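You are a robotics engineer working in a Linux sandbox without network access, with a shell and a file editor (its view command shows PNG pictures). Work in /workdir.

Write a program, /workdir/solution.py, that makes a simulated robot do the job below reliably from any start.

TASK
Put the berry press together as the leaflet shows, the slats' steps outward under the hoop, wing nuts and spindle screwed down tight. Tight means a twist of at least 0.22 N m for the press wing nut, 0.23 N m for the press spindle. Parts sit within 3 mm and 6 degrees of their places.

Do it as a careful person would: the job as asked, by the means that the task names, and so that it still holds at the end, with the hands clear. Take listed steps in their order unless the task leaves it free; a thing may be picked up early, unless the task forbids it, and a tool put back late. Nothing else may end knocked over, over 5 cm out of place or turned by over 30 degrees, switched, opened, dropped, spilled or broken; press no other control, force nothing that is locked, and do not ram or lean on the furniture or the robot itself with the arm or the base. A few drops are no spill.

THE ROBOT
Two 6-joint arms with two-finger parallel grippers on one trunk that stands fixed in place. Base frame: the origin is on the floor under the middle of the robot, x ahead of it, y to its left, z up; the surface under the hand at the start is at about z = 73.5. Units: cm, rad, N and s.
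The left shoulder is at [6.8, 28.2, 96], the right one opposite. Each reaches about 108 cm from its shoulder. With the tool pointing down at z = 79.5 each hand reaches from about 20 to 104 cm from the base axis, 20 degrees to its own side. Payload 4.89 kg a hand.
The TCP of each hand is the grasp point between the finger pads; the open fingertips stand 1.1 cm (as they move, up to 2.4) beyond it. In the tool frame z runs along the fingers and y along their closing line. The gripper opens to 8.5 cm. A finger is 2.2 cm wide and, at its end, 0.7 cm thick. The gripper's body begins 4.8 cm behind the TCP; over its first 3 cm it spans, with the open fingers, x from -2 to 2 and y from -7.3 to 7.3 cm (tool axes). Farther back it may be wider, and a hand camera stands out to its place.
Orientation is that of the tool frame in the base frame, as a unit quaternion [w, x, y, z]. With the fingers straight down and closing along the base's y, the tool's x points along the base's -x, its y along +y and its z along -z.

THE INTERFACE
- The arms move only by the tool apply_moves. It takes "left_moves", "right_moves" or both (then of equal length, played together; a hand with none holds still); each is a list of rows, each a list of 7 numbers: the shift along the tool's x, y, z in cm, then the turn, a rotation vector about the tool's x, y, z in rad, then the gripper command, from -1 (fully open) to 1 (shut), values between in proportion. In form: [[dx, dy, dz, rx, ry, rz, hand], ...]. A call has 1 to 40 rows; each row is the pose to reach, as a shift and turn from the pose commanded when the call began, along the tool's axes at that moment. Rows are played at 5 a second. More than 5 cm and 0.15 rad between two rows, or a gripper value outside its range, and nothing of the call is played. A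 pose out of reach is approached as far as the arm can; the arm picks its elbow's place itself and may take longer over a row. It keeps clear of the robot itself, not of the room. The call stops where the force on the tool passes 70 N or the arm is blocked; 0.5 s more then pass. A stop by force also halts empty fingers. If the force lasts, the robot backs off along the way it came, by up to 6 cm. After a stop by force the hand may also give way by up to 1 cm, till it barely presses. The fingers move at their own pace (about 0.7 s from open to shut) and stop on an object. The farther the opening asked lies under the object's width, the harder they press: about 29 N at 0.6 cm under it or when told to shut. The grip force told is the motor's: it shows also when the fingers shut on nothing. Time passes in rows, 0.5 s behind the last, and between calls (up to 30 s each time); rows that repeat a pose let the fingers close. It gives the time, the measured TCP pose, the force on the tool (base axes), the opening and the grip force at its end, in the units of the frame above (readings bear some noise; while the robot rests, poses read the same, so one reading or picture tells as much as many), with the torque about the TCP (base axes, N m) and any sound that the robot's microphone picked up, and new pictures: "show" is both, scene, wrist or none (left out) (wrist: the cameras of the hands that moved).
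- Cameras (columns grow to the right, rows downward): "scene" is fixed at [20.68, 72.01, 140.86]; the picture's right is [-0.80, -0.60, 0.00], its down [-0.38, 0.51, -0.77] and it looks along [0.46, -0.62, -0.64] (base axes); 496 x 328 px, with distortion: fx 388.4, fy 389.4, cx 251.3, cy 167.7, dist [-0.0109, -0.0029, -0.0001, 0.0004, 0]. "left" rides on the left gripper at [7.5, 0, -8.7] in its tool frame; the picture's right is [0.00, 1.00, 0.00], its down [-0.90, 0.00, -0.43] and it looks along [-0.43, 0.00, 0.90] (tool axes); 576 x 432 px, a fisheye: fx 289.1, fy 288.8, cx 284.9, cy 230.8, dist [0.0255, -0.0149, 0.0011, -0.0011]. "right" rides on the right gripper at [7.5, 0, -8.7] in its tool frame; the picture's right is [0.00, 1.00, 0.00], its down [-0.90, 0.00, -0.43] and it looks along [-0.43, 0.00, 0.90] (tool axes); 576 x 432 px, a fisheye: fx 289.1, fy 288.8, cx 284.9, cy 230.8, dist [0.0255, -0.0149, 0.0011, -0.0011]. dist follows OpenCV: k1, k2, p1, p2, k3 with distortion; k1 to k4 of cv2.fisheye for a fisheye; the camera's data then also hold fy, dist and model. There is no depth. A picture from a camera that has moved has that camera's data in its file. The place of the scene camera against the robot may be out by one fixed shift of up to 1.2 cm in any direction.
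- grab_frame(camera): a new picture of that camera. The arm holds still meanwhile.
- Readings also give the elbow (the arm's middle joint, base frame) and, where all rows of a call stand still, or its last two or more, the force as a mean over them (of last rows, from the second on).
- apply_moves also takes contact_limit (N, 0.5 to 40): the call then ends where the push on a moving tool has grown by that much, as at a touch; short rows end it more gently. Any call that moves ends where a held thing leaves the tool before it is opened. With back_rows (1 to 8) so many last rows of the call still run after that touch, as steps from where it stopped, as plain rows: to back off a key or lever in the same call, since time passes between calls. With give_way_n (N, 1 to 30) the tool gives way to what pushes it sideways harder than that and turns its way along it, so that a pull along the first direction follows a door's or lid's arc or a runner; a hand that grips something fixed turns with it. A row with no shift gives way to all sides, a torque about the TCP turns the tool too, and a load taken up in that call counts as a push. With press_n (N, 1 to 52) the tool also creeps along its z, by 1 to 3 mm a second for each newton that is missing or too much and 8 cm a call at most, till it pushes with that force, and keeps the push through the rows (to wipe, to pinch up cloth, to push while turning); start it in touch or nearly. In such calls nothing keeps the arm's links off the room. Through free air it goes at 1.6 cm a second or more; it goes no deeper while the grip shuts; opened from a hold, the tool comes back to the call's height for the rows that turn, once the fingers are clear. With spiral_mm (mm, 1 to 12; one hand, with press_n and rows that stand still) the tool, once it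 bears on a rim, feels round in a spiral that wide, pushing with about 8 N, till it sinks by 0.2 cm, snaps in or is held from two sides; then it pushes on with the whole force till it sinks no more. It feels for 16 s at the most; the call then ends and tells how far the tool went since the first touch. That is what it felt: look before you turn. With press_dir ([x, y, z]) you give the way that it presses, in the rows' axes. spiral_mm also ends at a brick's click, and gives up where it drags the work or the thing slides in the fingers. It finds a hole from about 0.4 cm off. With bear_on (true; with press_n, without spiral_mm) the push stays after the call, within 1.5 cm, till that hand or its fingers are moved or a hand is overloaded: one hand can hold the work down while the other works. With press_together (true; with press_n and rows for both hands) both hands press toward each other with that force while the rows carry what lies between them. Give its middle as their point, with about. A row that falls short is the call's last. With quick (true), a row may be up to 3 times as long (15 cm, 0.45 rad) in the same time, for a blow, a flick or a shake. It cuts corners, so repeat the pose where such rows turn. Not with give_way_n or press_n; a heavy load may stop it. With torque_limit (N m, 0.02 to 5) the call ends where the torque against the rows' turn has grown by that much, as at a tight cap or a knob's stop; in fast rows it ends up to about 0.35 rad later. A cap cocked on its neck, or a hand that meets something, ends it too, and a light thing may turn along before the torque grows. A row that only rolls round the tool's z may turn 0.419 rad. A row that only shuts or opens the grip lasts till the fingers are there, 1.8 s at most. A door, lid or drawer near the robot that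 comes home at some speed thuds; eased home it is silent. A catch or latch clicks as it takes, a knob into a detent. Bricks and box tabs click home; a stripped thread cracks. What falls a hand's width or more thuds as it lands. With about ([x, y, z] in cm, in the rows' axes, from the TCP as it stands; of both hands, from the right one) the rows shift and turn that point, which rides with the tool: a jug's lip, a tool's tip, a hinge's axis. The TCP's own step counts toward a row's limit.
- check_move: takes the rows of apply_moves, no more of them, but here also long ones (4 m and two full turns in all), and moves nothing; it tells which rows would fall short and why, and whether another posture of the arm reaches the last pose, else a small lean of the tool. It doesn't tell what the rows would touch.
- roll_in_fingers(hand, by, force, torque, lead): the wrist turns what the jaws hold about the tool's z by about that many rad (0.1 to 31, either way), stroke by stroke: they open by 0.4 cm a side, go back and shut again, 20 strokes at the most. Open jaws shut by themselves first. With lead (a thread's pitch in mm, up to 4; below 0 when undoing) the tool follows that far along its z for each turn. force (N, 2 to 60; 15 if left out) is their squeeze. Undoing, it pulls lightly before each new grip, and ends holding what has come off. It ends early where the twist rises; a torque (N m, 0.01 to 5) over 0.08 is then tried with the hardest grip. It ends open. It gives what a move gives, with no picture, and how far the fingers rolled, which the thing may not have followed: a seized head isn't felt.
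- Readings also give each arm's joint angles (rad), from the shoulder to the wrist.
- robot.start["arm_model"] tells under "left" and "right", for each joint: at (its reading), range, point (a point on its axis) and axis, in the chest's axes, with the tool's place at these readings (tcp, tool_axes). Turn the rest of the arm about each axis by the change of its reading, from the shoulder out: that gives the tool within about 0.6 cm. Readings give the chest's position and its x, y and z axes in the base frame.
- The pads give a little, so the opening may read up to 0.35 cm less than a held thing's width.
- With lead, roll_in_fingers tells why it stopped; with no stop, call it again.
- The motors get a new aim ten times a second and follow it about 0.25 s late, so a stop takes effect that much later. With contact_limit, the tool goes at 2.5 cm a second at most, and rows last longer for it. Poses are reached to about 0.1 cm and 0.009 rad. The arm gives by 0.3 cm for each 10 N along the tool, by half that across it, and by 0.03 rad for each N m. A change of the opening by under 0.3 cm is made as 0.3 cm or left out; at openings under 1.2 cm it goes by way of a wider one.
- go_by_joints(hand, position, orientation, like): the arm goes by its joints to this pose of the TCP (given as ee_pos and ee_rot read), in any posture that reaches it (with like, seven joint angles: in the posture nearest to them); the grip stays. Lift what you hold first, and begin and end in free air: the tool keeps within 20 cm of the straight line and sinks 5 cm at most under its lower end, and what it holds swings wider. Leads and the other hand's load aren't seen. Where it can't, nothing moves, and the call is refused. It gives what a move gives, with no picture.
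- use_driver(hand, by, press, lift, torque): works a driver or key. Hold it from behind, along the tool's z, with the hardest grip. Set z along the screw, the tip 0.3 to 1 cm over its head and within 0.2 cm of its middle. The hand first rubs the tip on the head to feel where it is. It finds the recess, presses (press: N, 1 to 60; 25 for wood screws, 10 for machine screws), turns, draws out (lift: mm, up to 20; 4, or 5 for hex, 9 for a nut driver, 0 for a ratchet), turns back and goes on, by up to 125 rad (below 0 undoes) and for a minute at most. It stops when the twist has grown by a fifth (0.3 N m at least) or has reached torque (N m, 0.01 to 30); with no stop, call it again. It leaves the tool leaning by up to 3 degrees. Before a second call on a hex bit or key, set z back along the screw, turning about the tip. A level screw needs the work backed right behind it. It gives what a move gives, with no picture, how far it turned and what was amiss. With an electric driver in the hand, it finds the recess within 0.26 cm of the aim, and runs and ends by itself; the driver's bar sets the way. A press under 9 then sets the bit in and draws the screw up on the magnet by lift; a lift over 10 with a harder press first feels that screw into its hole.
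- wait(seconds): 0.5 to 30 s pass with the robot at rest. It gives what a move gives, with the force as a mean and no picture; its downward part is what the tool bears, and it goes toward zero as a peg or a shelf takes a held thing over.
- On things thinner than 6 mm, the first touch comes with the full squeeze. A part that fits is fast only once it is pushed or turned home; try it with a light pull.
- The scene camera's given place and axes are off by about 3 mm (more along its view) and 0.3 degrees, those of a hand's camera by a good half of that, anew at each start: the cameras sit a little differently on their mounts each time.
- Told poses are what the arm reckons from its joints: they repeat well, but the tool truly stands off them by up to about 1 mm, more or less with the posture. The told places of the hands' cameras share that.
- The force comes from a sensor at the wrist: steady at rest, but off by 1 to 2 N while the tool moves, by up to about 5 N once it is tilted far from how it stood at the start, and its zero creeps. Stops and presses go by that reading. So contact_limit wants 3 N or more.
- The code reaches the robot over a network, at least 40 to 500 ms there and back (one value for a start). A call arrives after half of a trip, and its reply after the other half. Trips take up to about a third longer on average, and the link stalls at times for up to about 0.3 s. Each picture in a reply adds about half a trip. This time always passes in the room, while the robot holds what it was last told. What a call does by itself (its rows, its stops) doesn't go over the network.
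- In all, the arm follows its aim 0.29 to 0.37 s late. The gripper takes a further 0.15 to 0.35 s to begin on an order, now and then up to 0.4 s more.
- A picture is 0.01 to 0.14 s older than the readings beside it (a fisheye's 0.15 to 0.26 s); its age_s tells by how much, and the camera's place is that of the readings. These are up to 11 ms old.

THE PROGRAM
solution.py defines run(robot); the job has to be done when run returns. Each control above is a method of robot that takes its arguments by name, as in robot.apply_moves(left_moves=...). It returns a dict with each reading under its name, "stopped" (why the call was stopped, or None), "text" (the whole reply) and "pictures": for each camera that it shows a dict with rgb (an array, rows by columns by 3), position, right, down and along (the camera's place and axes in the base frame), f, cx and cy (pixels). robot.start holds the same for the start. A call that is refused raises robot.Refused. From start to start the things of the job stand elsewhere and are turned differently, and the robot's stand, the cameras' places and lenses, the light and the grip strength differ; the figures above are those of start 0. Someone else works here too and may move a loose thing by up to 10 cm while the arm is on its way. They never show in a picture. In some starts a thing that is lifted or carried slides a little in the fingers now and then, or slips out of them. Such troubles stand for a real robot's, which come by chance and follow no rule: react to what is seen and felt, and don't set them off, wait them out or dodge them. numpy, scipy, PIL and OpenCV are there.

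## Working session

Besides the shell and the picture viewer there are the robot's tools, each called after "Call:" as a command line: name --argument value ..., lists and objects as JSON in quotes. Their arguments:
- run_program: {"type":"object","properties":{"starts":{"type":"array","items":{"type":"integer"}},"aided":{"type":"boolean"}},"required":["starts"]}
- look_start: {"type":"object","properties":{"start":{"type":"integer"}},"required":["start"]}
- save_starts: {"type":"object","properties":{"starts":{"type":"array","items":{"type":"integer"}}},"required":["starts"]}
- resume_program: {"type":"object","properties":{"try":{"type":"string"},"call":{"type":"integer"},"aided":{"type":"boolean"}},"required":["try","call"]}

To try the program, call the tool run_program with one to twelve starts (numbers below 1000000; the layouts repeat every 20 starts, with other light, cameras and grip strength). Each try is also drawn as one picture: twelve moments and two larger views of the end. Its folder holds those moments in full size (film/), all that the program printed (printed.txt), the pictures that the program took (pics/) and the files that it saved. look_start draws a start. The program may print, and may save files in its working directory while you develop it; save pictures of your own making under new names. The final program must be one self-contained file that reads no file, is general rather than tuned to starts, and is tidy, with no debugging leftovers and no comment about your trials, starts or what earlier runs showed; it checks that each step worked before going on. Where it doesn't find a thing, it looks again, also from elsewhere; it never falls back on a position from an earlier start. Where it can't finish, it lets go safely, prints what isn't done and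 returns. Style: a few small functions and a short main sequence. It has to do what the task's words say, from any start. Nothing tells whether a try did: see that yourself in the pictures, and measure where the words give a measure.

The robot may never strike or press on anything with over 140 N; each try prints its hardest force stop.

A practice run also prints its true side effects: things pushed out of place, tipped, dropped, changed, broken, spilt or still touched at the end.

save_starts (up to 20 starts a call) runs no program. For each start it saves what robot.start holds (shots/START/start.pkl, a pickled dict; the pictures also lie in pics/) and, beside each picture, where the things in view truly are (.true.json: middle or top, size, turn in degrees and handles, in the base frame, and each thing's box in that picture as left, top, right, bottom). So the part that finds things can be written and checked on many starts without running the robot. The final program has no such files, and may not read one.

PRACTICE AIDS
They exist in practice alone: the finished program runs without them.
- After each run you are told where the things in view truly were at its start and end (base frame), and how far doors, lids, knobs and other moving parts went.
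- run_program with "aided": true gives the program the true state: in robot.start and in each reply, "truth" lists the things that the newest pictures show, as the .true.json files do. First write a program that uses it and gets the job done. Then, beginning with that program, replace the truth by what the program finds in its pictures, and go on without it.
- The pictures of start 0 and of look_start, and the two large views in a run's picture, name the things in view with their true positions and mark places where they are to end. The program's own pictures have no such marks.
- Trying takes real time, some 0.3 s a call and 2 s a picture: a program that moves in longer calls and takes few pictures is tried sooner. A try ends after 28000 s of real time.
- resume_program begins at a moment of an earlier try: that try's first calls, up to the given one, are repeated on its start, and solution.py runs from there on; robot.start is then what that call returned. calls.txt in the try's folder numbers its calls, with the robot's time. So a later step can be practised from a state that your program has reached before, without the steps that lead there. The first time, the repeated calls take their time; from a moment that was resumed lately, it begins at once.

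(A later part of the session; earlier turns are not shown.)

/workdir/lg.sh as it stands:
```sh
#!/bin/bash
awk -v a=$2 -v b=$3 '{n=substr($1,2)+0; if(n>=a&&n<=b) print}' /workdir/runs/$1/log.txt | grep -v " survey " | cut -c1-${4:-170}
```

```bash
cd /workdir && cat src/g_pick.py src/h_place.py
```

```text
# ---------------------------------------------------------------- picking

PICK_ROOM, LEAST_ROOM = 1.8, 0.7
STILL, SLEWED = [0.03, 0.03, 0.03, 0.003, 0.002, 0.003], [0.5, 0.05, 0.25, 0.1, 0.15, 0.1]


def cheapest(options):
    return min(options, key=lambda option: option[0], default=(np.inf, None))


def hand_on(bench, part, frame, hold, width):
    """The tool's pose for a hold, lifted if need be to keep the fingertips, open and shut, off the mat."""
    tips = put(frame @ hold, [[x, side * (opening / 2 + thickness), tip_reach(opening)] for x in both_ways(1.1)
                              for side in (1, -1) for thickness in (0, 0.7) for opening in (width, width + PICK_ROOM)])
    floor = np.maximum(bench.floor_under(tips), put(frame, part.shape.points)[:, 2].min())
    closing = (frame @ hold)[:3, 1]
    up = Z - closing[2] * closing
    return moved(frame @ hold, up / max(up[2], 0.1) * (floor + 0.15 - tips[:, 2]).max(initial=0))


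def pick_cost(bench, arm, thing, frame, hold, width):
    """How awkward a hold is on the thing where it lies. One that leaves little of it between the pads is dear,
    and so is one that has failed."""
    tool = hand_on(bench, thing.part, frame, hold, width)
    x, y, z = put(inv(tool) @ frame, thing.part.shape.points).T
    bite = np.minimum(1.1 - abs(x), tip_reach(width) - z)[abs(y) > width / 2 - 0.05].max(initial=0)
    failures = sum(norm(offset(tool, failed) * np.repeat([1, 5], 3)) < 1 for failed in bench.failed_grips)
    load, bodies = Thing(thing.part, inv(hold)), bench.bodies(thing)
    cost = bench.pose_cost(arm, tool, width + PICK_ROOM, load, bodies)
    if 8 < cost < np.inf:
        cost = min(cost, 4 + bench.pose_cost(arm, tool, width + LEAST_ROOM, load, bodies))
    return (cost + 100 * max(0, 0.4 - bite) + 3 * max(0, 0.8 - bite) + 12 * failures
            - 0.01 * norm(frame[:3, 3] - bench.base[:3, 3]))


def best_target(bench, arm, load, width, targets, bodies):
    """The cost of the easiest of these poses for the load, and that pose."""
    return cheapest((bench.pose_cost(arm, target @ inv(load.frame), width + LEAST_ROOM, load, bodies)
                     + 5 * (lean_of(target) > 0.1) - 0.1 * norm(offset(bench.base, target)[:2]), target)
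                    for target in targets)


def plan_carry(bench, things, holds, targets, surcharge=0):
    """The easiest way to bring one of the things to one of the target poses:
    (cost, arm, thing, the thing's pose, the hold on it, its width there)."""
    options, part = [], things[0].part
    choices = [(thing, frame) for thing in things
               for end in (part.either_end(thing.frame) if part is PILLAR else [thing.frame]) for frame in part.alike(end)]
    for hold, width, cost in sorted(holds, key=lambda entry: entry[2]):
        load, cost = Thing(part, inv(hold)), cost + surcharge
        for arm in bench.arms if cost < cheapest(options)[0] + 0.5 else ():
            at_pick, *choice = cheapest((pick_cost(bench, arm, thing, frame, hold, width), thing, frame)
                                        for thing, frame in choices)
            if cost + at_pick < cheapest(options)[0]:
                at_place = best_target(bench, arm, load, width, targets, bench.bodies(choice[0]))[0]
                options.append((cost + at_pick + at_place, arm, *choice, hold, width))
    return cheapest(options)


def sight(bench, arm, thing, frame, hold, width):
    """Brings the hand over the thing, looking at it on the way; tells whether the hold still suits it."""
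    part, views = thing.part, thing.views
    tool, heart = hand_on(bench, part, frame, hold, width), put(frame, part.shape.heart)
    is_perched, roll = heart[2] > bench.base[2, 3] + 8, arm.roll(tool)
    if is_perched or lean_of(frame) > 0.5:
        views.append(bench.look_from(arm, heart + Z * (11 if is_perched else 17), roll - np.copysign(1.5, roll)))
    hover = moved(tool, Z * (put(frame, part.shape.points)[:, 2].max() + 1.5 - put(tool, FINGERTIPS)[:, 2].min()))
    arm.width = width + PICK_ROOM
    bench.travel(arm, bench.raised(moved(hover, Z * 5)))
    views.append(arm.look())
    arm.move(hover, pace=3, settle=1)
    views.append(arm.look())
    if is_perched:
        bench.refresh_base(views[-3:], arm)
    thing.frame, score = locate(part, frame, views, bench.bodies(thing), retries=3)
    DBG('sight', part.name, arm.side, thing.frame, offset(frame, thing.frame), score)
    if score < SURE:
        bench.false_finds.append(heart)
        raise Trouble(f"the {part.name} is not where it was")
    planned, actual = (pick_cost(bench, arm, thing, lie, hold, width) for lie in (frame, thing.frame))
    return norm(offset(frame, thing.frame)[3:]) < 0.3 and actual < planned + 15


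def grasp(bench, arm, thing, hold, width):
    """Grips the thing under the hand."""
    part, tool = thing.part, hand_on(bench, thing.part, thing.frame, hold, width)
    gap = bench.clearance(tool, width + PICK_ROOM, bench.bodies(thing))
    arm.grip(width + np.clip(PICK_ROOM + 2 * (gap - 0.15), LEAST_ROOM, PICK_ROOM))
    arm.move(at_height(tool, arm.aim[2, 3] - 1))
    for force in (6, 8):
        if not arm.move(tool, pace=0.4, contact_limit=force) or offset(tool, arm.tool)[2] < 0.3:
            break
    short = offset(tool, arm.tool)[2]
    if short < 0.5:
        arm.grip(0)
    DBG('  gripped', offset(tool, arm.tool), arm.opening, arm.force)
    if short >= 0.5 or abs(arm.opening + 0.1 - width) > 0.4:
        bench.failed_grips.append(tool)
        raise Trouble(f"the fingers missed the {part.name}")
    bench.loose.remove(thing)
    arm.load = Thing(part, inv(moved(tool, Z * short)) @ thing.frame)


def lift(bench, arm):
    """Lifts the gripped part; if it is stuck, or is about to slip out, it is left where it was."""
    part, start, opening = arm.load.part, arm.aim, arm.opening
    is_stuck = arm.move(moved(start, Z * 3.5), pace=0.5, settle=1, contact_limit=7) and part.lead
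    if is_stuck or abs(arm.opening - opening) > 0.25:
        arm.move(start, pace=0.3, contact_limit=3)
        arm.load = None
        raise Trouble(f"the {part.name} does not come up well")
    measure_load(bench, arm, arm.look())


def measure_load(bench, arm, view, least=0.2):
    """Measures how the held part sits between the pads. The larger a change is, and the less it is
    a slide downward, the more clearly it has to show."""
    part, down = arm.load.part, unit(view.tool[2, :3] * [-1, 0, -1])

    def merit(entry):
        change = offset(pose(Z * 1.5), inv(view.tool) @ entry[0] @ inv(arm.load.frame) @ pose(Z * 1.5))
        drop = change[:3] @ down
        return entry[1] - 0.2 * norm(change[:3] - drop * down) - max(0.07 * drop, -0.3 * drop) - 0.8 * norm(change[3:])

    shifts = [0 * X, *both_ways(0.8 * X), 0.9 * down] + [1.8 * down] * (part in (SLAT, PILLAR))
    frame, score = max((fit(part.shape, view.tool @ pose(shift) @ arm.load.frame, [view], slack, bench.bodies(),
                            view.tool @ pose(Z * 1.5), retries=3)
                        for slack, shift in [(STILL, 0 * X)] + [(SLEWED, shift) for shift in shifts]), key=merit)
    DBG('  held', part.name, offset(arm.load.frame, inv(view.tool) @ frame), score, arm.opening)
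    if score < least:
        raise Trouble(f"the {part.name} does not sit in the fingers as it should")
    arm.load.frame = inv(view.tool) @ frame


# ---------------------------------------------------------------- placing

THREADED, LOOSE = [0.2, 0.2, 0.2, 0.01, 0.01, 0.3], [0.4, 0.4, 0.3, 0.05, 0.05, 0.05]


def is_started(bench, arm, place, depth):
    """Whether the held part is a hoop that is over the slats already, or a screw part that is on its thread."""
    part = arm.load.part
    miss = put(arm.tool @ arm.load.frame, part.shape.heart) - put(bench.base @ place, part.shape.heart)
    reach = 1.2 if part is HOOP else 0.4 if part.lead else 0
    return norm(miss[:2]) < reach and -1.5 < miss[2] < depth - 0.3


def line_up(bench, arm, place, least=0.2):
    """Brings the held part to a pose on the base, by sight; gives the tool's pose there."""
    bench.travel(arm, bench.raised(bench.base @ place @ inv(arm.load.frame), arm.load))
    for is_high in (True, False):
        view = arm.look()
        measure_load(bench, arm, view, least)
        if not bench.refresh_base([view], arm) and not is_high:
            raise Trouble("the base is not where it was")
        DBG('  miss', offset(arm.tool @ arm.load.frame, bench.base @ place), 'lag', offset(arm.aim, arm.tool))
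        goal = bench.base @ place @ inv(arm.load.frame)
        if is_high:
            arm.move(at_height(goal, max(arm.aim[2, 3], goal[2, 3] + 0.8)), goal, pace=3, settle=1)
    return goal


def lower(arm, seat, height, force):
    """Lets the load down to a height over its seat, slowly at the end; gives the height it got to."""
    goal = moved(seat, Z * height)
    near = moved(goal, Z * min(1.2, offset(goal, arm.aim)[2]))
    arm.play(arm.line(arm.aim, near, 0.45) + arm.line(near, goal, 0.13), contact_limit=force)
    DBG('  lowered', offset(seat @ arm.load.frame, arm.tool @ arm.load.frame), arm.force, arm.moment)
    return offset(seat, arm.tool)[2]


def wiggle(arm, seat, radius):
    """Stirs and twists the held part a little, under a light push."""
    start = at_height(seat, arm.aim[2, 3]) @ arm.load.frame
    waves = radius * np.sin(np.outer(np.linspace(0, 2 * PI, 40), [2, 3, 5]))
    arm.play([moved(start, [x, y, 0], Z * yaw / 9) @ inv(arm.load.frame) for x, y, yaw in waves],
             press_n=4, press_dir=[-float(share) for share in arm.aim[2, :3]])


def enter(bench, arm, place, depth):
    """Starts the held part into its place; where it lands on the rim, it tries close beside, then lines
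    up anew and tries farther out. Gives the tool's pose with the part seated."""
    part = arm.load.part
    rings = ((0.3, 6), (0.55, 10)) if part is SPINDLE else ((0.09, 4), (0.16, 8), (0.25, 8))
    inside = depth - (1.4 if part is SPINDLE else 0.6)
    for attempt, (radius, count) in enumerate(rings):
        hover = line_up(bench, arm, moved(place, Z * (depth + 0.8)), SURE if attempt else 0.2)
        for sidestep in [np.zeros(3)] + [put(turn, Y * radius) for turn in around(count)]:
            seat = moved(hover, (bench.base @ place)[:3, :3] @ sidestep - Z * (depth + 0.8))
            arm.move(moved(seat, Z * (depth + 0.5)))
            if lower(arm, seat, inside, 4) > inside + 0.18 and part is NUT and attempt and not sidestep.any():
                wiggle(arm, seat, radius)
            if offset(seat, arm.tool)[2] <= inside + 0.18:
                return seat
    raise Trouble(f"the {part.name} does not go into its place")


def insert(bench, arm, place, depth):
    seat = enter(bench, arm, place, depth)
    for radius in (0, 0.12, 0.2, 0.28):
        if radius:
            wiggle(arm, seat, radius)
        if any(lower(arm, seat, -0.35, force) < (min(1.5, depth / 2) if radius else 0.25) for force in (8, 10)):
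            return
    raise Trouble(f"the {arm.load.part.name} does not go all the way down")


def work_hoop_down(bench, arm, place, depth):
    """Twists the hoop to and fro, letting it sink as far as it goes without force, and pushes it onto the steps."""
    def tool_at(height, yaw=0.0):
        return moved(bench.base @ place, Z * height, Z * yaw) @ inv(arm.load.frame)

    height = 0.5 if is_started(bench, arm, place, depth) else depth + 0.1
    if height > depth:
        line_up(bench, arm, moved(place, Z * (depth + 1)))
    arm.move(tool_at(height), pace=0.2, settle=3)
    idle, firm = arm.force[2], 0
    for stroke in range(36):
        arm.move(tool_at(height, (0.11 if height > 0 else 0.06) * (-1) ** stroke), pace=0.4, settle=3)
        firm = firm + 1 if arm.force[2] - idle > 2.2 else 0
        DBG('  hoop', height, arm.force[2] - idle)
        if height < -0.35 or firm >= (3 if height < 0.1 else 6):
            break
        if not firm:
            height -= 0.15 if height > 0.2 else 0.07
    if height > 1:
        raise Trouble("the hoop does not go over the slats")
    arm.move(tool_at(height + 0.08), pace=0.25, settle=1)


def centre(bench, arm, place):
    """Shifts the held hoop or plunger on its seat till it shows in the middle of its play."""
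    for _ in range(5):
        view = arm.look()
        bench.refresh_base([view], arm)
        if arm.load.part is HOOP:
            seen, _ = fit(HOOP.shape, arm.tool @ arm.load.frame, [view], LOOSE, bench.press(), retries=2)
            DBG('  slid', offset(arm.tool @ arm.load.frame, seen), _)
            arm.load.frame = inv(arm.tool) @ seen
        miss = offset(bench.base @ place, arm.tool @ arm.load.frame)
        DBG('  centre', miss, arm.force)
        if norm(miss[:2]) < 0.07:
            return
        arm.move(moved(at_height(arm.aim, arm.tool[2, 3]), miss[:3] * [-0.8, -0.8, 0]), pace=0.15, settle=2, contact_limit=5)


def let_go(arm):
    arm.load = None
    arm.grip(arm.opening + 0.15 + LEAST_ROOM)
    arm.move(arm.aim @ pose(-Z * 4.5), pace=1.5, settle=1)


def check_place(bench, step, views):
    """Notes and tells whether the step's part shows in its place."""
    part, place, _ = STEPS[step]
    bench.fitted.pop(step, None)
    slack = THREADED if part.lead else LOOSE
    leeway, most_lean = (0.23, 0.055) if part in (HOOP, PLUNGER) else (0.35, 0.09)
    frame, edges = likeliest(fit(part.shape, bench.base @ place @ pose(turn=Z * yaw), views, slack, bench.press(), retries=2)
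                             for yaw in np.arange(0, PI, 0.3 if part.lead else PI))
    score = edges * colour_share(part, frame, views, bench.press())
    miss = put(frame, part.shape.heart) - put(bench.base @ place, part.shape.heart)
    DBG('  placed', step, part.name, miss, np.degrees(lean_of(frame)), score, colour_share(part, frame, views, bench.press()))
    shows = edges > 0.42 and score > {HOOP: 0.15, PLUNGER: 0.48}.get(part, 0.33)
    if shows and norm(miss[:2]) < leeway and abs(miss[2]) < 0.45 and lean_of(frame) < most_lean:
        bench.fitted[step] = inv(bench.base) @ frame if part.lead else place
    return step in bench.fitted


# ---------------------------------------------------------------- screwing

TIGHT = 0.34


def tighten(arm, idle):
    """Turns on in small steps; tells whether the twist has reached the aim."""
    while arm.roll(arm.aim) > -2.85:
        arm.twist(0.05)
        twist = arm.moment[2] - idle
        DBG('  twist', twist, arm.roll(arm.tool), arm.opening)
        if twist > TIGHT:
            return True
    return False


def regrip(arm, part, axis, height):
    """Opens wide, takes the wrist half a turn back, and grips the part on its thread again."""
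    hold, width, _ = part.holds[0]
    arm.load = None
    arm.grip(2 * norm(part.shape.points[:, :2]).max() + 1.1)
    arm.move(arm.rolled(axis + Z * (height + hold[2, 3]), -Z, arm.roll(arm.aim)))
    arm.twist(-PI)
    arm.trim()
    idle = arm.force, arm.moment[2]
    arm.grip(0)
    if abs(arm.opening + 0.1 - width) > 0.4:
        raise Trouble(f"the fingers missed the {part.name}")
    return idle


def take_off(arm, part, idle):
    """Pulls lightly at the gripped part; unless its thread holds it, it is the load again."""
    start = arm.aim
    if arm.move(moved(start, Z * 0.8), pace=0.2, settle=3, contact_limit=3) or arm.force[2] - idle[2] < -2:
        arm.move(start, pace=0.2, contact_limit=3)
    else:
        arm.load = Thing(part, inv(part.holds[0][0]))


def screw_down(bench, arm, place, depth):
    """Sets the held part on its thread and turns it, half a turn at a time, till it is tight."""
    part, axis = arm.load.part, (bench.base @ place)[:3, 3]
    if is_started(bench, arm, place, depth):
        held = arm.aim @ arm.load.frame
        seat = pose(axis, Z * yaw_of(held)) @ inv(arm.load.frame)
        DBG('  straighten', offset(held, seat @ arm.load.frame))
        arm.move(moved(seat, Z * (held[2, 3] - axis[2])), pace=0.2, settle=1)
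    else:
        wound = arm.rolled(axis, -Z, 2.7) @ arm.load.frame
        seat = enter(bench, arm, pose(place[:3, 3], Z * (yaw_of(wound) - yaw_of(bench.base))), depth)
    idle_force, idle_twist, axis = arm.force, arm.moment[2], (seat @ arm.load.frame)[:3, 3]
    lower(arm, seat, 0, 4)
    arm.twist(arm.roll(arm.aim) + PI / 2, pace=0.145, axis=axis, press_n=4, torque_limit=0.15)
    height = offset(seat, arm.tool)[2]
    for _ in range(int(2 * height / part.lead) + 8):
        DBG('  stroke', height, arm.tool[2, 3] - seat[2, 3], arm.force - idle_force, arm.moment, arm.opening)
        axis = axis + (arm.force - idle_force) * [0.007, 0.007, 0]
        idle_force, idle_twist = regrip(arm, part, axis, height)
        height = max(0.1, height - part.lead / 2)
        pace = 0.4 if height > 0.22 + part.lead / 2 else 0.145
        stop = arm.twist(arm.roll(arm.aim) + PI / 2, part.lead / 2, pace, torque_limit=0.12)
        if stop and tighten(arm, idle_twist):
            return
    take_off(arm, part, idle_force)
    raise Trouble(f"the {part.name} does not get tight")
```

```bash
cd /workdir && ./lg.sh 054_start49 345 385 200; echo; ./lg.sh 054_start53 436 470 200
```

```text
c345 v99 lowered [-0.03 0.02 3.07]d[0.2 0.1 0.2] [-0.6 0.8 -0.4] [-0.09 -0.11 0.]
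c346 v99 lowered [0.01 0.03 2.09]d[0.1 0.2 0.2] [-1.1 0.8 1.9] [-0.12 -0.13 -0.03]
c347 v99 lowered [0.01 0.03 2.09]d[0.2 0.1 0.2] [-1.2 0.8 1.8] [-0.14 -0.19 -0.01]
c349 v99 lowered [-0. 0.02 0.02]d[-0. 0. 0.2] [-1. 0.9 1.1] [0.06 -0.14 0.]
c352 v100 base [-0. -0.02 -0.]d[0. -0. 0.] 0.67
c352 v100 placed 12 beam [-0.03 -0.02 0.06] 0.16 0.78 1.00
c352 v100 PLAN wing nut 0.53 True right [0. 0. 2.78]r[0. 0. 180.] 1.80
c356 v102 sight wing nut right [54.31 -40.3 74.24]r[-161.8 -0. -0.] [0. -0.04 0.]d[-0. -0. -0.3] 0.74
c359 v102 gripped [-0.02 -0.11 0.11]d[-0.3 -0.1 -0.1] 0.00 [-0.8 0.2 0.9]
c359 v102 TROUBLE the fingers missed the wing nut
c367 v105 base [0. 0.04 0.]d[0. -0. -0.1] 0.73
c367 v105 placed 8 hoop [-0. -0. -0.09] 0.79 0.50 0.87
c385 v111 PLAN wing nut 1.47 True right [0. 0. 2.78]r[0. 0. 180.] 1.80

c437 v133 lowered [-0.01 -0.03 3.09]d[0.2 -0. 0.2] [0.1 0.8 -1.7] [-0.1 0. -0.02]
c438 v133 lowered [0.01 0.01 0.08]d[0.2 -0.4 0.1] [0.4 -0.1 1.] [0.01 0.02 -0.03]
c441 v134 base [-0.03 -0.03 0.]d[-0. -0. 0.1] 0.62
c441 v134 placed 12 beam [0.03 0.01 0.09] 0.67 0.74 1.00
c441 v134 PLAN wing nut 0.53 True right [0. 0. 2.78]r[0. 0. 180.] 1.80
c445 v136 sight wing nut right [64.34 -38.88 74.24]r[156.1 -0. -0.] [0.05 -0.01 0.]d[0. -0. -0.2] 0.72
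c448 v136 gripped [-0.16 -0.01 0.05]d[-0.2 0.6 -0.2] 0.00 [0.1 0. 1.]
c448 v136 TROUBLE the fingers missed the wing nut
c456 v139 base [0.04 0.04 0.]d[-0. 0. -0.2] 0.70
c456 v139 placed 8 hoop [0.04 0.01 -0.19] 0.24 0.57 0.98
```

```bash
cd /workdir && ./lg.sh 054_start57 310 372 200
```

```text
c311 v95 gripped [-0.04 0.03 0.01]d[0.1 0.3 -0.2] 3.40 [-0.5 -1. -0.9]
c313 v96 held beam [-0.06 0.01 0.06]d[-0.3 -0. -0.2] 0.72 3.40
c315 v97 held beam [-0.01 0.01 -0.04]d[0.2 0. 0.] 0.76 3.40
c315 v97 base [0.01 0.14 -0.]d[0. -0. -0.3] 0.71
c315 v97 miss [-0.08 0.2 -0.45]d[-0.4 -0.4 0.1] lag [0.09 -0.07 0.06]d[0.4 0.2 -0.3]
c317 v98 held beam [0.01 -0.01 0.01]d[-0. -0. -0.] 0.75 3.40
c317 v98 base [-0. -0.02 -0.]d[-0. -0. 0.] 0.71
c317 v98 miss [-0.11 0.05 -0.08]d[-0. -0.2 0.1] lag [0.12 -0.07 0.09]d[0. 0.2 -0.1]
c319 v98 lowered [0.08 -0.03 3.18]d[0. 0.2 0.1] [-0.7 -0.9 -2.4] [0.14 0.02 0.03]
c320 v98 lowered [0.04 -0.03 1.27]d[0.3 0.2 -0.1] [-1.4 0.1 -0.9] [0.1 -0.07 0.]
c321 v98 lowered [0.03 -0.03 1.26]d[0.2 -0.1 -0.1] [-0.4 -0.7 -0.4] [0.18 -0.08 0.01]
c323 v98 lowered [0.03 -0.04 1.25]d[-0.2 0.1 0.1] [0.1 0. -0.4] [0.04 -0.02 -0.02]
c326 v99 base [0.01 0.02 -0.]d[-0. 0. -0.1] 0.63
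c326 v99 placed 12 beam [0.04 -0.21 1.06] 4.43 0.61 0.83
c334 v102 base [0.06 -0.12 0.]d[-0. -0. 0.2] 0.57
c334 v102 placed 12 beam [0.01 -0.06 1.41] 4.98 0.65 0.84
c334 v102 TROUBLE the beam does not sit in its place
c340 v105 base [-0.01 0.01 0.]d[-0. -0. -0.] 0.56
c340 v105 placed 8 hoop [-0.06 -0.08 -0.07] 0.80 0.28 0.61
c356 v111 strays beam [0.65, 0.21]
c356 v111 at beam [0. 0.06 13.93]r[89.9 -5. 0.5] 0.65
c356 v111 PLAN beam -0.01 True left [0. 0. 2.55]r[0. 0. 180.] 3.40
c364 v114 base [-0.02 0.15 -0.]d[-0. 0. 0.1] 0.66
c364 v114 sight beam left [62.6 -3.49 88.19]r[89.8 -4.9 0.3] [-0.01 0.03 -0.04]d[-0.2 -0.2 -0.1] 0.60
c367 v114 gripped [-0.01 0.04 0.05]d[0.6 0.3 0.1] 3.40 [-2.4 -0.5 -0.9]
c369 v115 held beam [-0.06 0.01 0.12]d[0.1 -0.3 0.2] 0.70 3.40
c371 v116 held beam [-0.01 0.02 -0.]d[-0.2 0. -0.1] 0.74 3.40
c371 v116 base [-0.02 -0.08 -0.]d[-0. 0. 0.] 0.71
c371 v116 miss [-0.05 -0.04 -0.36]d[-0.1 0.3 0.3] lag [0.01 -0.03 0.01]d[0.1 -0. -0.4]
```

```bash
cd /workdir && ./lg.sh 054_start49 385 400 200; echo; ./lg.sh 054_start53 470 490 200; grep -c twist runs/054_start*/log.txt | head -12; for s in 49 53 58; do grep " twist " runs/054_start$s/log.txt | awk '$4>0.34' | cut -c1-80; done
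```

```text
c385 v111 PLAN wing nut 1.47 True right [0. 0. 2.78]r[0. 0. 180.] 1.80
c389 v113 sight wing nut right [53.16 -35.47 74.23]r[-164.8 0. 0.] [0.02 0. 0.]d[-0. -0. 0.1] 0.70
c392 v113 gripped [0.02 -0.04 0.04]d[-0.2 0.1 0.1] 1.80 [-0.5 -0.1 0.9]
c394 v114 held wing nut [-0.04 0. 0.01]d[0.1 -0.3 0.2] 0.70 1.80
c396 v115 held wing nut [-0.02 -0.02 -0.03]d[0.4 0.6 0.] 0.62 1.80
c396 v115 base [-0.04 -0. 0.]d[0. -0. -0.1] 0.73
c396 v115 miss [-0.03 0.01 -0.3]d[-0.1 0.6 0.1] lag [0.02 -0.02 -0.08]d[-0.4 -0.1 -0.2]
c398 v116 held wing nut [0.01 0.01 0.01]d[0. -0. 0.] 0.61 1.80
c398 v116 base [0.02 0. 0.]d[0. -0. 0.1] 0.72
c398 v116 miss [0. 0.01 0.14]d[-0. -0.1 0.3] lag [-0. -0. -0.13]d[0. 0.1 -0.2]
c400 v116 lowered [-0.04 -0.02 1.06]d[0. 0.1 -0.3] [-1.2 0. 0.9] [0.02 -0.16 0.]

c475 v145 PLAN wing nut 0.47 True right [0. 0. 2.78]r[0. 0. 180.] 1.80
c479 v147 sight wing nut right [70.43 -44.56 74.23]r[158.2 0. 0.] [0.03 -0.01 0.]d[-0. -0. 0.3] 0.69
c482 v147 gripped [-0.15 -0.05 -0.03]d[-0.3 0.5 -0.2] 1.79 [0.4 0.5 -0.6]
c484 v148 held wing nut [-0.21 0.02 0.09]d[-0.4 -0.4 -0.3] 0.76 1.79
c487 v149 held wing nut [-0.01 -0. -0.]d[0. -0. 0.] 0.54 1.79
c487 v149 base [0.08 0. 0.]d[0. -0. 0.2] 0.71
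c487 v149 miss [0.08 0.05 -0.16]d[0.3 -0.5 0.3] lag [0. 0. 0.]d[-0.3 0.5 -0.1]
c489 v150 held wing nut [-0. 0. -0.]d[0. 0. -0.] 0.55 1.79
c489 v150 base [0.01 -0.02 0.]d[0. -0. -0.] 0.70
c489 v150 miss [-0.03 0.01 -0.05]d[0.3 -0.5 0.3] lag [0.08 -0.01 0.04]d[-0.3 0.5 -0.3]
runs/054_start49/log.txt:35
runs/054_start50/log.txt:20
runs/054_start51/log.txt:34
runs/054_start52/log.txt:27
runs/054_start53/log.txt:36
runs/054_start54/log.txt:18
runs/054_start55/log.txt:21
runs/054_start56/log.txt:19
runs/054_start57/log.txt:32
runs/054_start58/log.txt:26
runs/054_start59/log.txt:21
runs/054_start60/log.txt:33
c473 v116 twist 0.36 -1.17 1.72
c569 v122 twist 0.37 -1.14 1.72
c653 v132 twist 0.39 0.42 1.56
c564 v150 twist 0.36 -1.14 1.72
c662 v156 twist 0.43 -1.22 1.72
c746 v166 twist 0.36 -0.22 1.56
c492 v119 twist 0.37 -1.10 1.68
c598 v127 twist 0.40 1.16 1.73
c682 v137 twist 0.36 1.09 1.56
```

```bash
cd /workdir && cat src/a_geom.py src/b_parts.py
```

```text
"""Puts the berry press together in the leaflet's order.

Every part has a small solid model. Its edges are fitted to the hand cameras' pictures to find
the part, to measure how it sits in the fingers, and to check it in its place.
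Units are cm, rad and N; a pose is a 4 x 4 matrix in the robot's base frame.
"""
import copy

import cv2
import numpy as np
from scipy.spatial.transform import Rotation

PI = np.pi
X, Y, Z = np.eye(3)


class Trouble(Exception):
    """A step did not work."""


# ---------------------------------------------------------------- poses

def pose(shift=(0, 0, 0), turn=(0, 0, 0)):
    matrix = np.eye(4)
    matrix[:3, :3] = Rotation.from_rotvec(np.array(turn, float)).as_matrix()
    matrix[:3, 3] = shift
    return matrix


def inv(frame):
    return np.linalg.inv(frame)


def put(frame, points):
    return np.asarray(points, float) @ frame[:3, :3].T + frame[:3, 3]


def moved(frame, shift=(0, 0, 0), turn=(0, 0, 0)):
    """The frame shifted, and turned about its own origin, along the base's axes."""
    matrix = pose(turn=turn) @ frame
    matrix[:3, 3] = frame[:3, 3] + shift
    return matrix


def at_height(frame, z):
    return moved(frame, Z * (z - frame[2, 3]))


def offset(start, end):
    """The shift and the turn, along the base's axes, that lead from one pose to another."""
    turn = Rotation.from_matrix(end[:3, :3] @ start[:3, :3].T).as_rotvec()
    return np.r_[end[:3, 3] - start[:3, 3], turn]


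def norm(vectors):
    return np.linalg.norm(vectors, axis=-1)


def unit(vectors):
    return vectors / (norm(vectors)[..., None] + 1e-12)


def wrap(angle, period=2 * PI):
    return (angle + period / 2) % period - period / 2


def yaw_of(frame):
    return np.arctan2(frame[1, 0], frame[0, 0])


def lean_of(frame):
    return np.arccos(np.clip(frame[2, 2], -1, 1))


# ---------------------------------------------------------------- solid models

def ring(radius, corners=24):
    """A regular polygon whose sides lie at this distance from its middle."""
    angles = (np.arange(corners) + 0.5) * 2 * PI / corners
    return np.c_[np.cos(angles), np.sin(angles)] * radius / np.cos(PI / corners)


def rect(x0, x1, y0, y1):
    return np.array([[x0, y0], [x1, y0], [x1, y1], [x0, y1]], float)


class Prism:
    """A convex outline (anticlockwise) drawn out from z0 to z1; without z1, the mouth of a hole.

    Each edge sample holds its place, its direction (as long as its weight) and the normals of the
    two faces beside it.
    """

    def __init__(self, outline, z0, z1=None, frame=np.eye(4), gap=0.3):
        outline = np.asarray(outline, float)
        low = np.c_[outline, np.full(len(outline), z0)]
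        high = low if z1 is None else low + Z * (z1 - z0)
        sides = unit(np.cross(np.roll(low, -1, 0) - low, Z))
        edges = []
        for i, side in enumerate(sides):
            j = (i + 1) % len(sides)
            edges.append((high[i], high[j], Z, Z if z1 is None else side, True))
            if z1 is not None:
                edges.append((low[i], low[j], -Z, side, True))
                edges.append((low[i], high[i], sides[i - 1], side, len(sides) <= 12))
        samples, sharp = [], []
        for a, b, first, second, is_sharp in edges:
            count = max(1, int(round(norm(b - a) / gap)))
            piece = (b - a) / count
            samples += [[a + piece * (k + 0.5), piece / gap, first, second] for k in range(count)]
            sharp += [is_sharp] * count
        self.samples = np.array(samples) @ frame[:3, :3].T
        self.samples[:, 0] += frame[:3, 3]
        self.sharp = np.array(sharp)
        normals = np.vstack([sides, -Z, Z]) @ frame[:3, :3].T
        anchors = put(frame, np.vstack([low, low[0], high[0]]))
        self.planes = None if z1 is None else (normals, np.sum(normals * anchors, 1))


class Shape:
    """A body made of prisms."""

    def __init__(self, *prisms):
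        self.samples = np.vstack([p.samples for p in prisms])
        self.sharp = np.concatenate([p.sharp for p in prisms])
        self.solids = [p.planes for p in prisms if p.planes]
        self.points = self.samples[:, 0]
        self.heart = (self.points.min(0) + self.points.max(0)) / 2

    def hides(self, frame, eye, points):
        """Which points the body covers, seen from the eye."""
        eye, points = put(inv(frame), eye), put(inv(frame), points)
        hidden = np.zeros(len(points), bool)
        for normals, levels in self.solids:
            rate = (eye - points) @ normals.T + 1e-9
            reach = (levels - 0.02 - points @ normals.T) / rate
            hidden |= np.where(rate < 0, reach, 0).max(1, initial=0) < np.where(rate > 0, reach, 1).min(1, initial=1)
        return hidden

    def distance(self, frame, points):
        """About how far each point lies outside the body."""
        points = put(inv(frame), points)
        return np.min([(points @ normals.T - levels).max(1) for normals, levels in self.solids], 0)

    def edges(self, frame, eye):
        """Places and directions of the edge samples that face the eye."""
        sight = put(inv(frame), eye) - self.samples[:, 0]
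        first, second = (np.sum(sight * self.samples[:, k], 1) > 0 for k in (2, 3))
        chosen = self.samples[(first ^ second) | (first & self.sharp)]
        points = put(frame, chosen[:, 0])
        free = ~self.hides(frame, eye, points)
        return points[free], chosen[free, 1] @ frame[:3, :3].T


def gap_to(bodies, points):
    """The least distance from the points to any of the bodies, which are (shape, pose) pairs."""
    return min((shape.distance(frame, points).min() for shape, frame in bodies), default=99.0)


def tip_reach(opening):
    """How far the fingertips stand beyond the TCP."""
    return np.interp(opening, [0, 1.2, 2.8, 4, 5, 6, 7, 8.5], [2.42, 2.45, 2.4, 2.3, 2.15, 1.95, 1.68, 1.13])


def hand_shape(opening):
    """The gripper with its camera, in the tool frame."""
    w, tip = opening / 2, tip_reach(opening)
    sideways = pose(turn=unit(np.ones(3)) * 2 * PI / 3)
    link = [[0.4, -9], [7.3, -9], [w + 3.4, tip - 4.6], [w + 1.4, tip - 3.8], [w - 0.1, tip - 3.8]]
    prisms = [Prism(rect(-2.1, 2.1, -3, 3), -9, -4.5, gap=1), Prism(rect(-6, 9.5, -3, 3), -16, -11, gap=1)]
    for side in (sideways, pose(turn=Z * PI) @ sideways):
        prisms += [Prism(rect(w, w + 0.7, tip - 3.9, tip), -1.1, 1.1, side),
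                   Prism(rect(w, w + 1.35, tip - 3.9, tip - 0.6), -0.8, 0.8, side),
                   Prism(link, -1.9, 1.9, side, gap=0.5)]
    return Shape(*prisms)


# ---------------------------------------------------------------- the kit

RED, YELLOW, BLACK = range(3)


def grips(point, width, headings, pitches=(0,), cost=0.0):
    """Ways to hold a part: the tool's pose in the part's frame, the part's width there, a cost.
    The point lies 0.9 cm behind the fingertips; the tool's x and the camera lie toward the heading."""
    return [(pose(point, Z * heading) @ pose(turn=Y * pitch) @ pose(turn=X * PI) @ pose(Z * (0.9 - tip_reach(width))),
             width, cost + 4 * abs(pitch)) for heading in headings for pitch in pitches]


def collar_grips(heading, pitch):
    """Grips on the spindle's collar, slanting over its handle, with the camera on either side."""
    [(tool, width, cost)] = grips([0, 0, 5.03], 2.5, [heading], [pitch])
    return [(tool @ pose([0.35, 0, -0.2]) @ turn, width, cost) for turn in around(2)]


def both_ways(*angles):
    return [sign * angle for angle in angles for sign in (1, -1)]


def around(count):
    return [pose(turn=Z * k * 2 * PI / count) for k in range(count)]


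def lying(turn, middle, height):
    """A part's pose when it is turned over, with this point of its axis at this height over the mat."""
    return pose(Z * height, turn) @ pose(-Z * middle)


class Part:
    """A kind of part. Its frame has its origin at its foot, with z up when it is in its place.

    spots are points on it with their colours; turns tells in how many turns about z it looks alike;
    holds are the grips for fitting it, spare_holds those that only serve to stand it up or shift it;
    rests are its poses as it is laid out, falls its other ones on a level top; lead is its thread's pitch.
    """

    def __init__(self, name, prisms, spots, turns, holds=(), spare_holds=(), rests=(np.eye(4),), falls=(), lead=0):
        self.name, self.shape, self.spots, self.turns = name, Shape(*prisms), spots, turns
        self.holds, self.spare_holds, self.rests, self.falls, self.lead = holds, spare_holds, rests, falls, lead

    def alike(self, frame):
        return [frame @ turn for turn in around(self.turns)]

    def either_end(self, frame):
        """The pose and, for a lying slat or pillar, that with its ends swapped."""
        swaps = self in (SLAT, PILLAR) and lean_of(frame) > 1
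        return [frame, frame @ pose(2 * self.shape.heart, X * PI)] if swaps else [frame]


def base_prisms():
    floor = Prism(ring(5.78, 8), 2.7, 4.05)
    floor.planes = Prism(ring(5.78, 8), 2.5, 3.88).planes
    slots = [Prism(rect(4.05, 5.23, -1.455, 1.455), 3.9, frame=turn) for turn in around(8)]
    rods = [Prism(ring(0.37, 16), 2.5, 16.15, turn @ pose(Y * 8.8)) for turn in around(2)]
    return [Prism(rect(-7.76, 7.76, -11.42, 11.42), 0, 2.5, gap=0.6), floor, *slots, *rods,
            Prism(rect(-10, -6.8, -1.1, 1.1), 2.5, 3.2, gap=0.6)]


UPRIGHT = pose(turn=X * PI / 2)
SIDE = np.tan(PI / 8)
ALONG, ACROSS = (0, PI), (PI / 2, -PI / 2)

BASE = Part("base", base_prisms(), [([x, y, 4], RED) for x in (-2.5, 0, 2.5) for y in (-2.5, 0, 2.5)], 2)
SLAT = Part(
    "slat",
    [Prism(rect(-0.55, 0.55, 0, 6.97), -1.4, 1.4, UPRIGHT, 0.15),
     Prism([[-0.55, 6.9], [0.25, 6.9], [0.25, 7.9], [-0.07, 8.5], [-0.55, 8.5]], -1.4, 1.4, UPRIGHT, 0.15)],
    [([-0.3, y, z], YELLOW) for y in (-1, 0, 1) for z in (8.3, 4)], 1,
    holds=grips([0, 0, 6.6], 1.1, ACROSS, (0, 0.3)) + grips([-0.1, 0, 6.9], 2.8, ALONG, (0, 0.3), 0.7),
    spare_holds=[hold for width, headings in ((2.8, ALONG), (1.1, ACROSS))
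                 for heights, pitches, cost in (((6.3,), (0.7, 0.95), 0), ((7.6, 4.6), (0.7, 0.95), 1),
                                                ((4.25,), (PI / 2,), 0), ((1.5, 6.5), (PI / 2,), 1))
                 for z in heights for hold in grips([0, 0, z], width, headings, both_ways(*pitches), cost)],
    falls=[lying(-Y * PI / 2, 4.25, 0.55), lying(X * PI / 2, 4.25, 1.4)])
HOOP = Part(
    "hoop",
    [Prism([[4.97, -4.97 * SIDE], [5.4, -5.4 * SIDE], [5.4, 5.4 * SIDE], [4.97, 4.97 * SIDE]], 0, 1.35, turn)
     for turn in around(8)] + [Prism(rect(5.2, 7.98, -0.6, 0.6), 0.08, 1.3, turn) for turn in around(2)],
    [(put(turn, [5.18, 0, 1.2]), BLACK) for turn in around(8)] + [([x, 0, 1.2], BLACK) for x in (-7, 7)], 2,
    holds=grips([6.9, 0, 1.05], 1.2, (PI,)) + grips([6.9, 0, 1.05], 1.2, (0,), cost=3),
    rests=[pose(Z * 0.55)], falls=[np.eye(4)])
PLUNGER = Part(
    "plunger", [Prism(ring(3.8, 48), 0, 1.05), Prism(ring(1.05), 1, 6.15)], [([0, 0, 6], RED), ([0, 0, 3], RED)], 12,
    holds=grips([0, 0, 5.0], 2.1, (0,), (0, 0.3)), spare_holds=grips([0, 0, 5.0], 2.1, (0,), both_ways(1.05, 1.3)),
    falls=[lying(Y * 2.065, 3, 2.42)])
PILLAR = Part(
    "pillar", [Prism(ring(1.07), 0, 10), Prism(ring(0.42, 16), 10)],
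    [(put(turn, [0.6, 0, z]), RED) for turn, z in zip(around(8), (1, 4, 7, 2, 5, 8, 3, 6))], 12,
    holds=grips([0, 0, 8.2], 2.15, (0,), (0, 0.3, *both_ways(0.8))),
    spare_holds=grips([0, 0, 7], 2.15, (0,), both_ways(1.0)) + grips([0, 0, 5], 2.15, (0,), (PI / 2,)),
    falls=[lying(Y * PI / 2, 5, 1.07)])
BEAM = Part(
    "beam",
    [Prism(rect(-11, 11, -1.7, 1.7), 0, 1.97, gap=0.5), Prism(ring(1.47), 1.9, 2.8), Prism(ring(0.745), 2.8),
     *[Prism(ring(0.465, 16), 1.97, frame=turn @ pose(X * 8.8)) for turn in around(2)]],
    [([x, 0, 2], YELLOW) for x in (-6, -3, 3, 6)] + [([x, 0, 2], BLACK) for x in (-8.8, 0, 8.8)], 2,
    holds=grips([0, 0, 1.1], 3.4, (0,)) + grips([0, 0, 1.4], 3.4, (0,), (0.35,)),
    rests=[pose(Z * 0.7)], falls=[np.eye(4)])
NUT = Part(
    "wing nut",
    [Prism(ring(0.865), 0, 1.12), Prism(ring(0.38, 16), 1.12),
     *[Prism([[0.8, 0.35], [1.85, 0.8], [2.07, 1.4], [1.9, 2.14], [1.29, 2.14], [0.75, 1.08]], -0.23, 0.23,
             turn @ UPRIGHT, 0.15) for turn in around(2)]],
    [([0, 0, 1], BLACK)] + [([x, y, 1], YELLOW) for x, y in ((0, 0.65), (0, -0.65), (1.4, 0), (-1.4, 0))], 2,
    holds=grips([0, 0, 1.25], 1.8, (0,)),
    spare_holds=grips([0, 0, 1.4], 4.15, (PI / 2,)) + grips([0, 0, 1.07], 4.15, (PI / 2,), (-1.62,), cost=-5),
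    falls=[lying(X * 2.14, 1, 0.78)] + [lying(X * PI / 2, 1, 0.86) @ pose(turn=roll) for roll in both_ways(Z * 0.3)],
    lead=0.125)
NUT.spare_holds += [(inv(fall) @ tool, width, cost) for fall, y in zip(NUT.falls, (0.27, 0.12, 0.12))
                    for tool, width, cost in grips([0, y, 1.05], 1.8, ALONG, cost=2)]
SPINDLE = Part(
    "spindle",
    [Prism(ring(0.5), 0.03, 2.82), Prism(ring(0.67), 2.8, 4.85), Prism(ring(1.25), 4.76, 5.23),
     Prism(ring(0.78), 5.15, 8.23), Prism(ring(0.63), -3.42, 3.42, pose(Z * 7.49, Y * PI / 2))],
    [([x, 0, 7.4], RED) for x in (-2.8, -1.5, 0, 1.5, 2.8)] + [([0, 0, z], RED) for z in (5, 6)], 2,
    holds=grips([0, 0, 7.3], 1.6, (0,)),
    spare_holds=[hold for heading in ACROSS for roll in (0, 0.25, -0.25) for pitch in (0.9, 1.15, 1.4)
                 for hold in collar_grips(heading + roll, pitch)]
    + [hold for z, width, cost in ((3.2, 1.34, 0), (1.5, 1, 2))
       for hold in grips([0, 0, z], width, np.add(PI / 2, (0, 0.25, -0.25)), both_ways(PI / 2), cost)],
    rests=[lying(X * (PI / 2 + rise), 7.4, z) for rise, z in ((-0.05, 0.7), (0.17, 0.6), (0.45, 0.1))],
    falls=[lying(X * (PI / 2 + 0.145), 7.4, 0.92), lying(X * (PI / 2 - 0.16), 7.4, 1.6), np.eye(4)], lead=0.6)
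CUP = Part("spindle's cup", [Prism(ring(1.02, 4), 0, 2.5), Prism(ring(0.61, 4), 2.5, gap=0.15)],
           [([0, 0, 2.5], BLACK)], 4)

# What the slats and the pillars stand in at first, and the leaflet on its stand.
STANDS = {SLAT: Shape(Prism(rect(-1, 1, -1.85, 1.85), 0, 1.2)), PILLAR: Shape(Prism(ring(0.35, 8), 0, 2.5))}
LEAFLET = Shape(Prism([[0, 0], [20, 0], [20, 37]], -21.1, 21.1, UPRIGHT, 1.5))

# The leaflet's steps: the part, its place on the base, and how far it is let down into that.
STEPS = [*[(SLAT, around(8)[k] @ pose([4.64, 0, 2.7]), 1.4) for k in (6, 2, 7, 0, 1, 5, 3, 4)],
         (HOOP, pose(Z * 9.67), 1.55),
         (PLUNGER, pose(Z * 4.05), 7.2),
         *[(PILLAR, pose([0, y, 2.5]), 13.7) for y in (8.8, -8.8)],
         (BEAM, pose(Z * 12.5, Z * PI / 2), 3.7),
         *[(NUT, pose([0, y, 14.5]), 1.7) for y in (8.8, -8.8)],
         (SPINDLE, pose(Z * 10.54), 4.76)]
HOOP_STEP = 8
```

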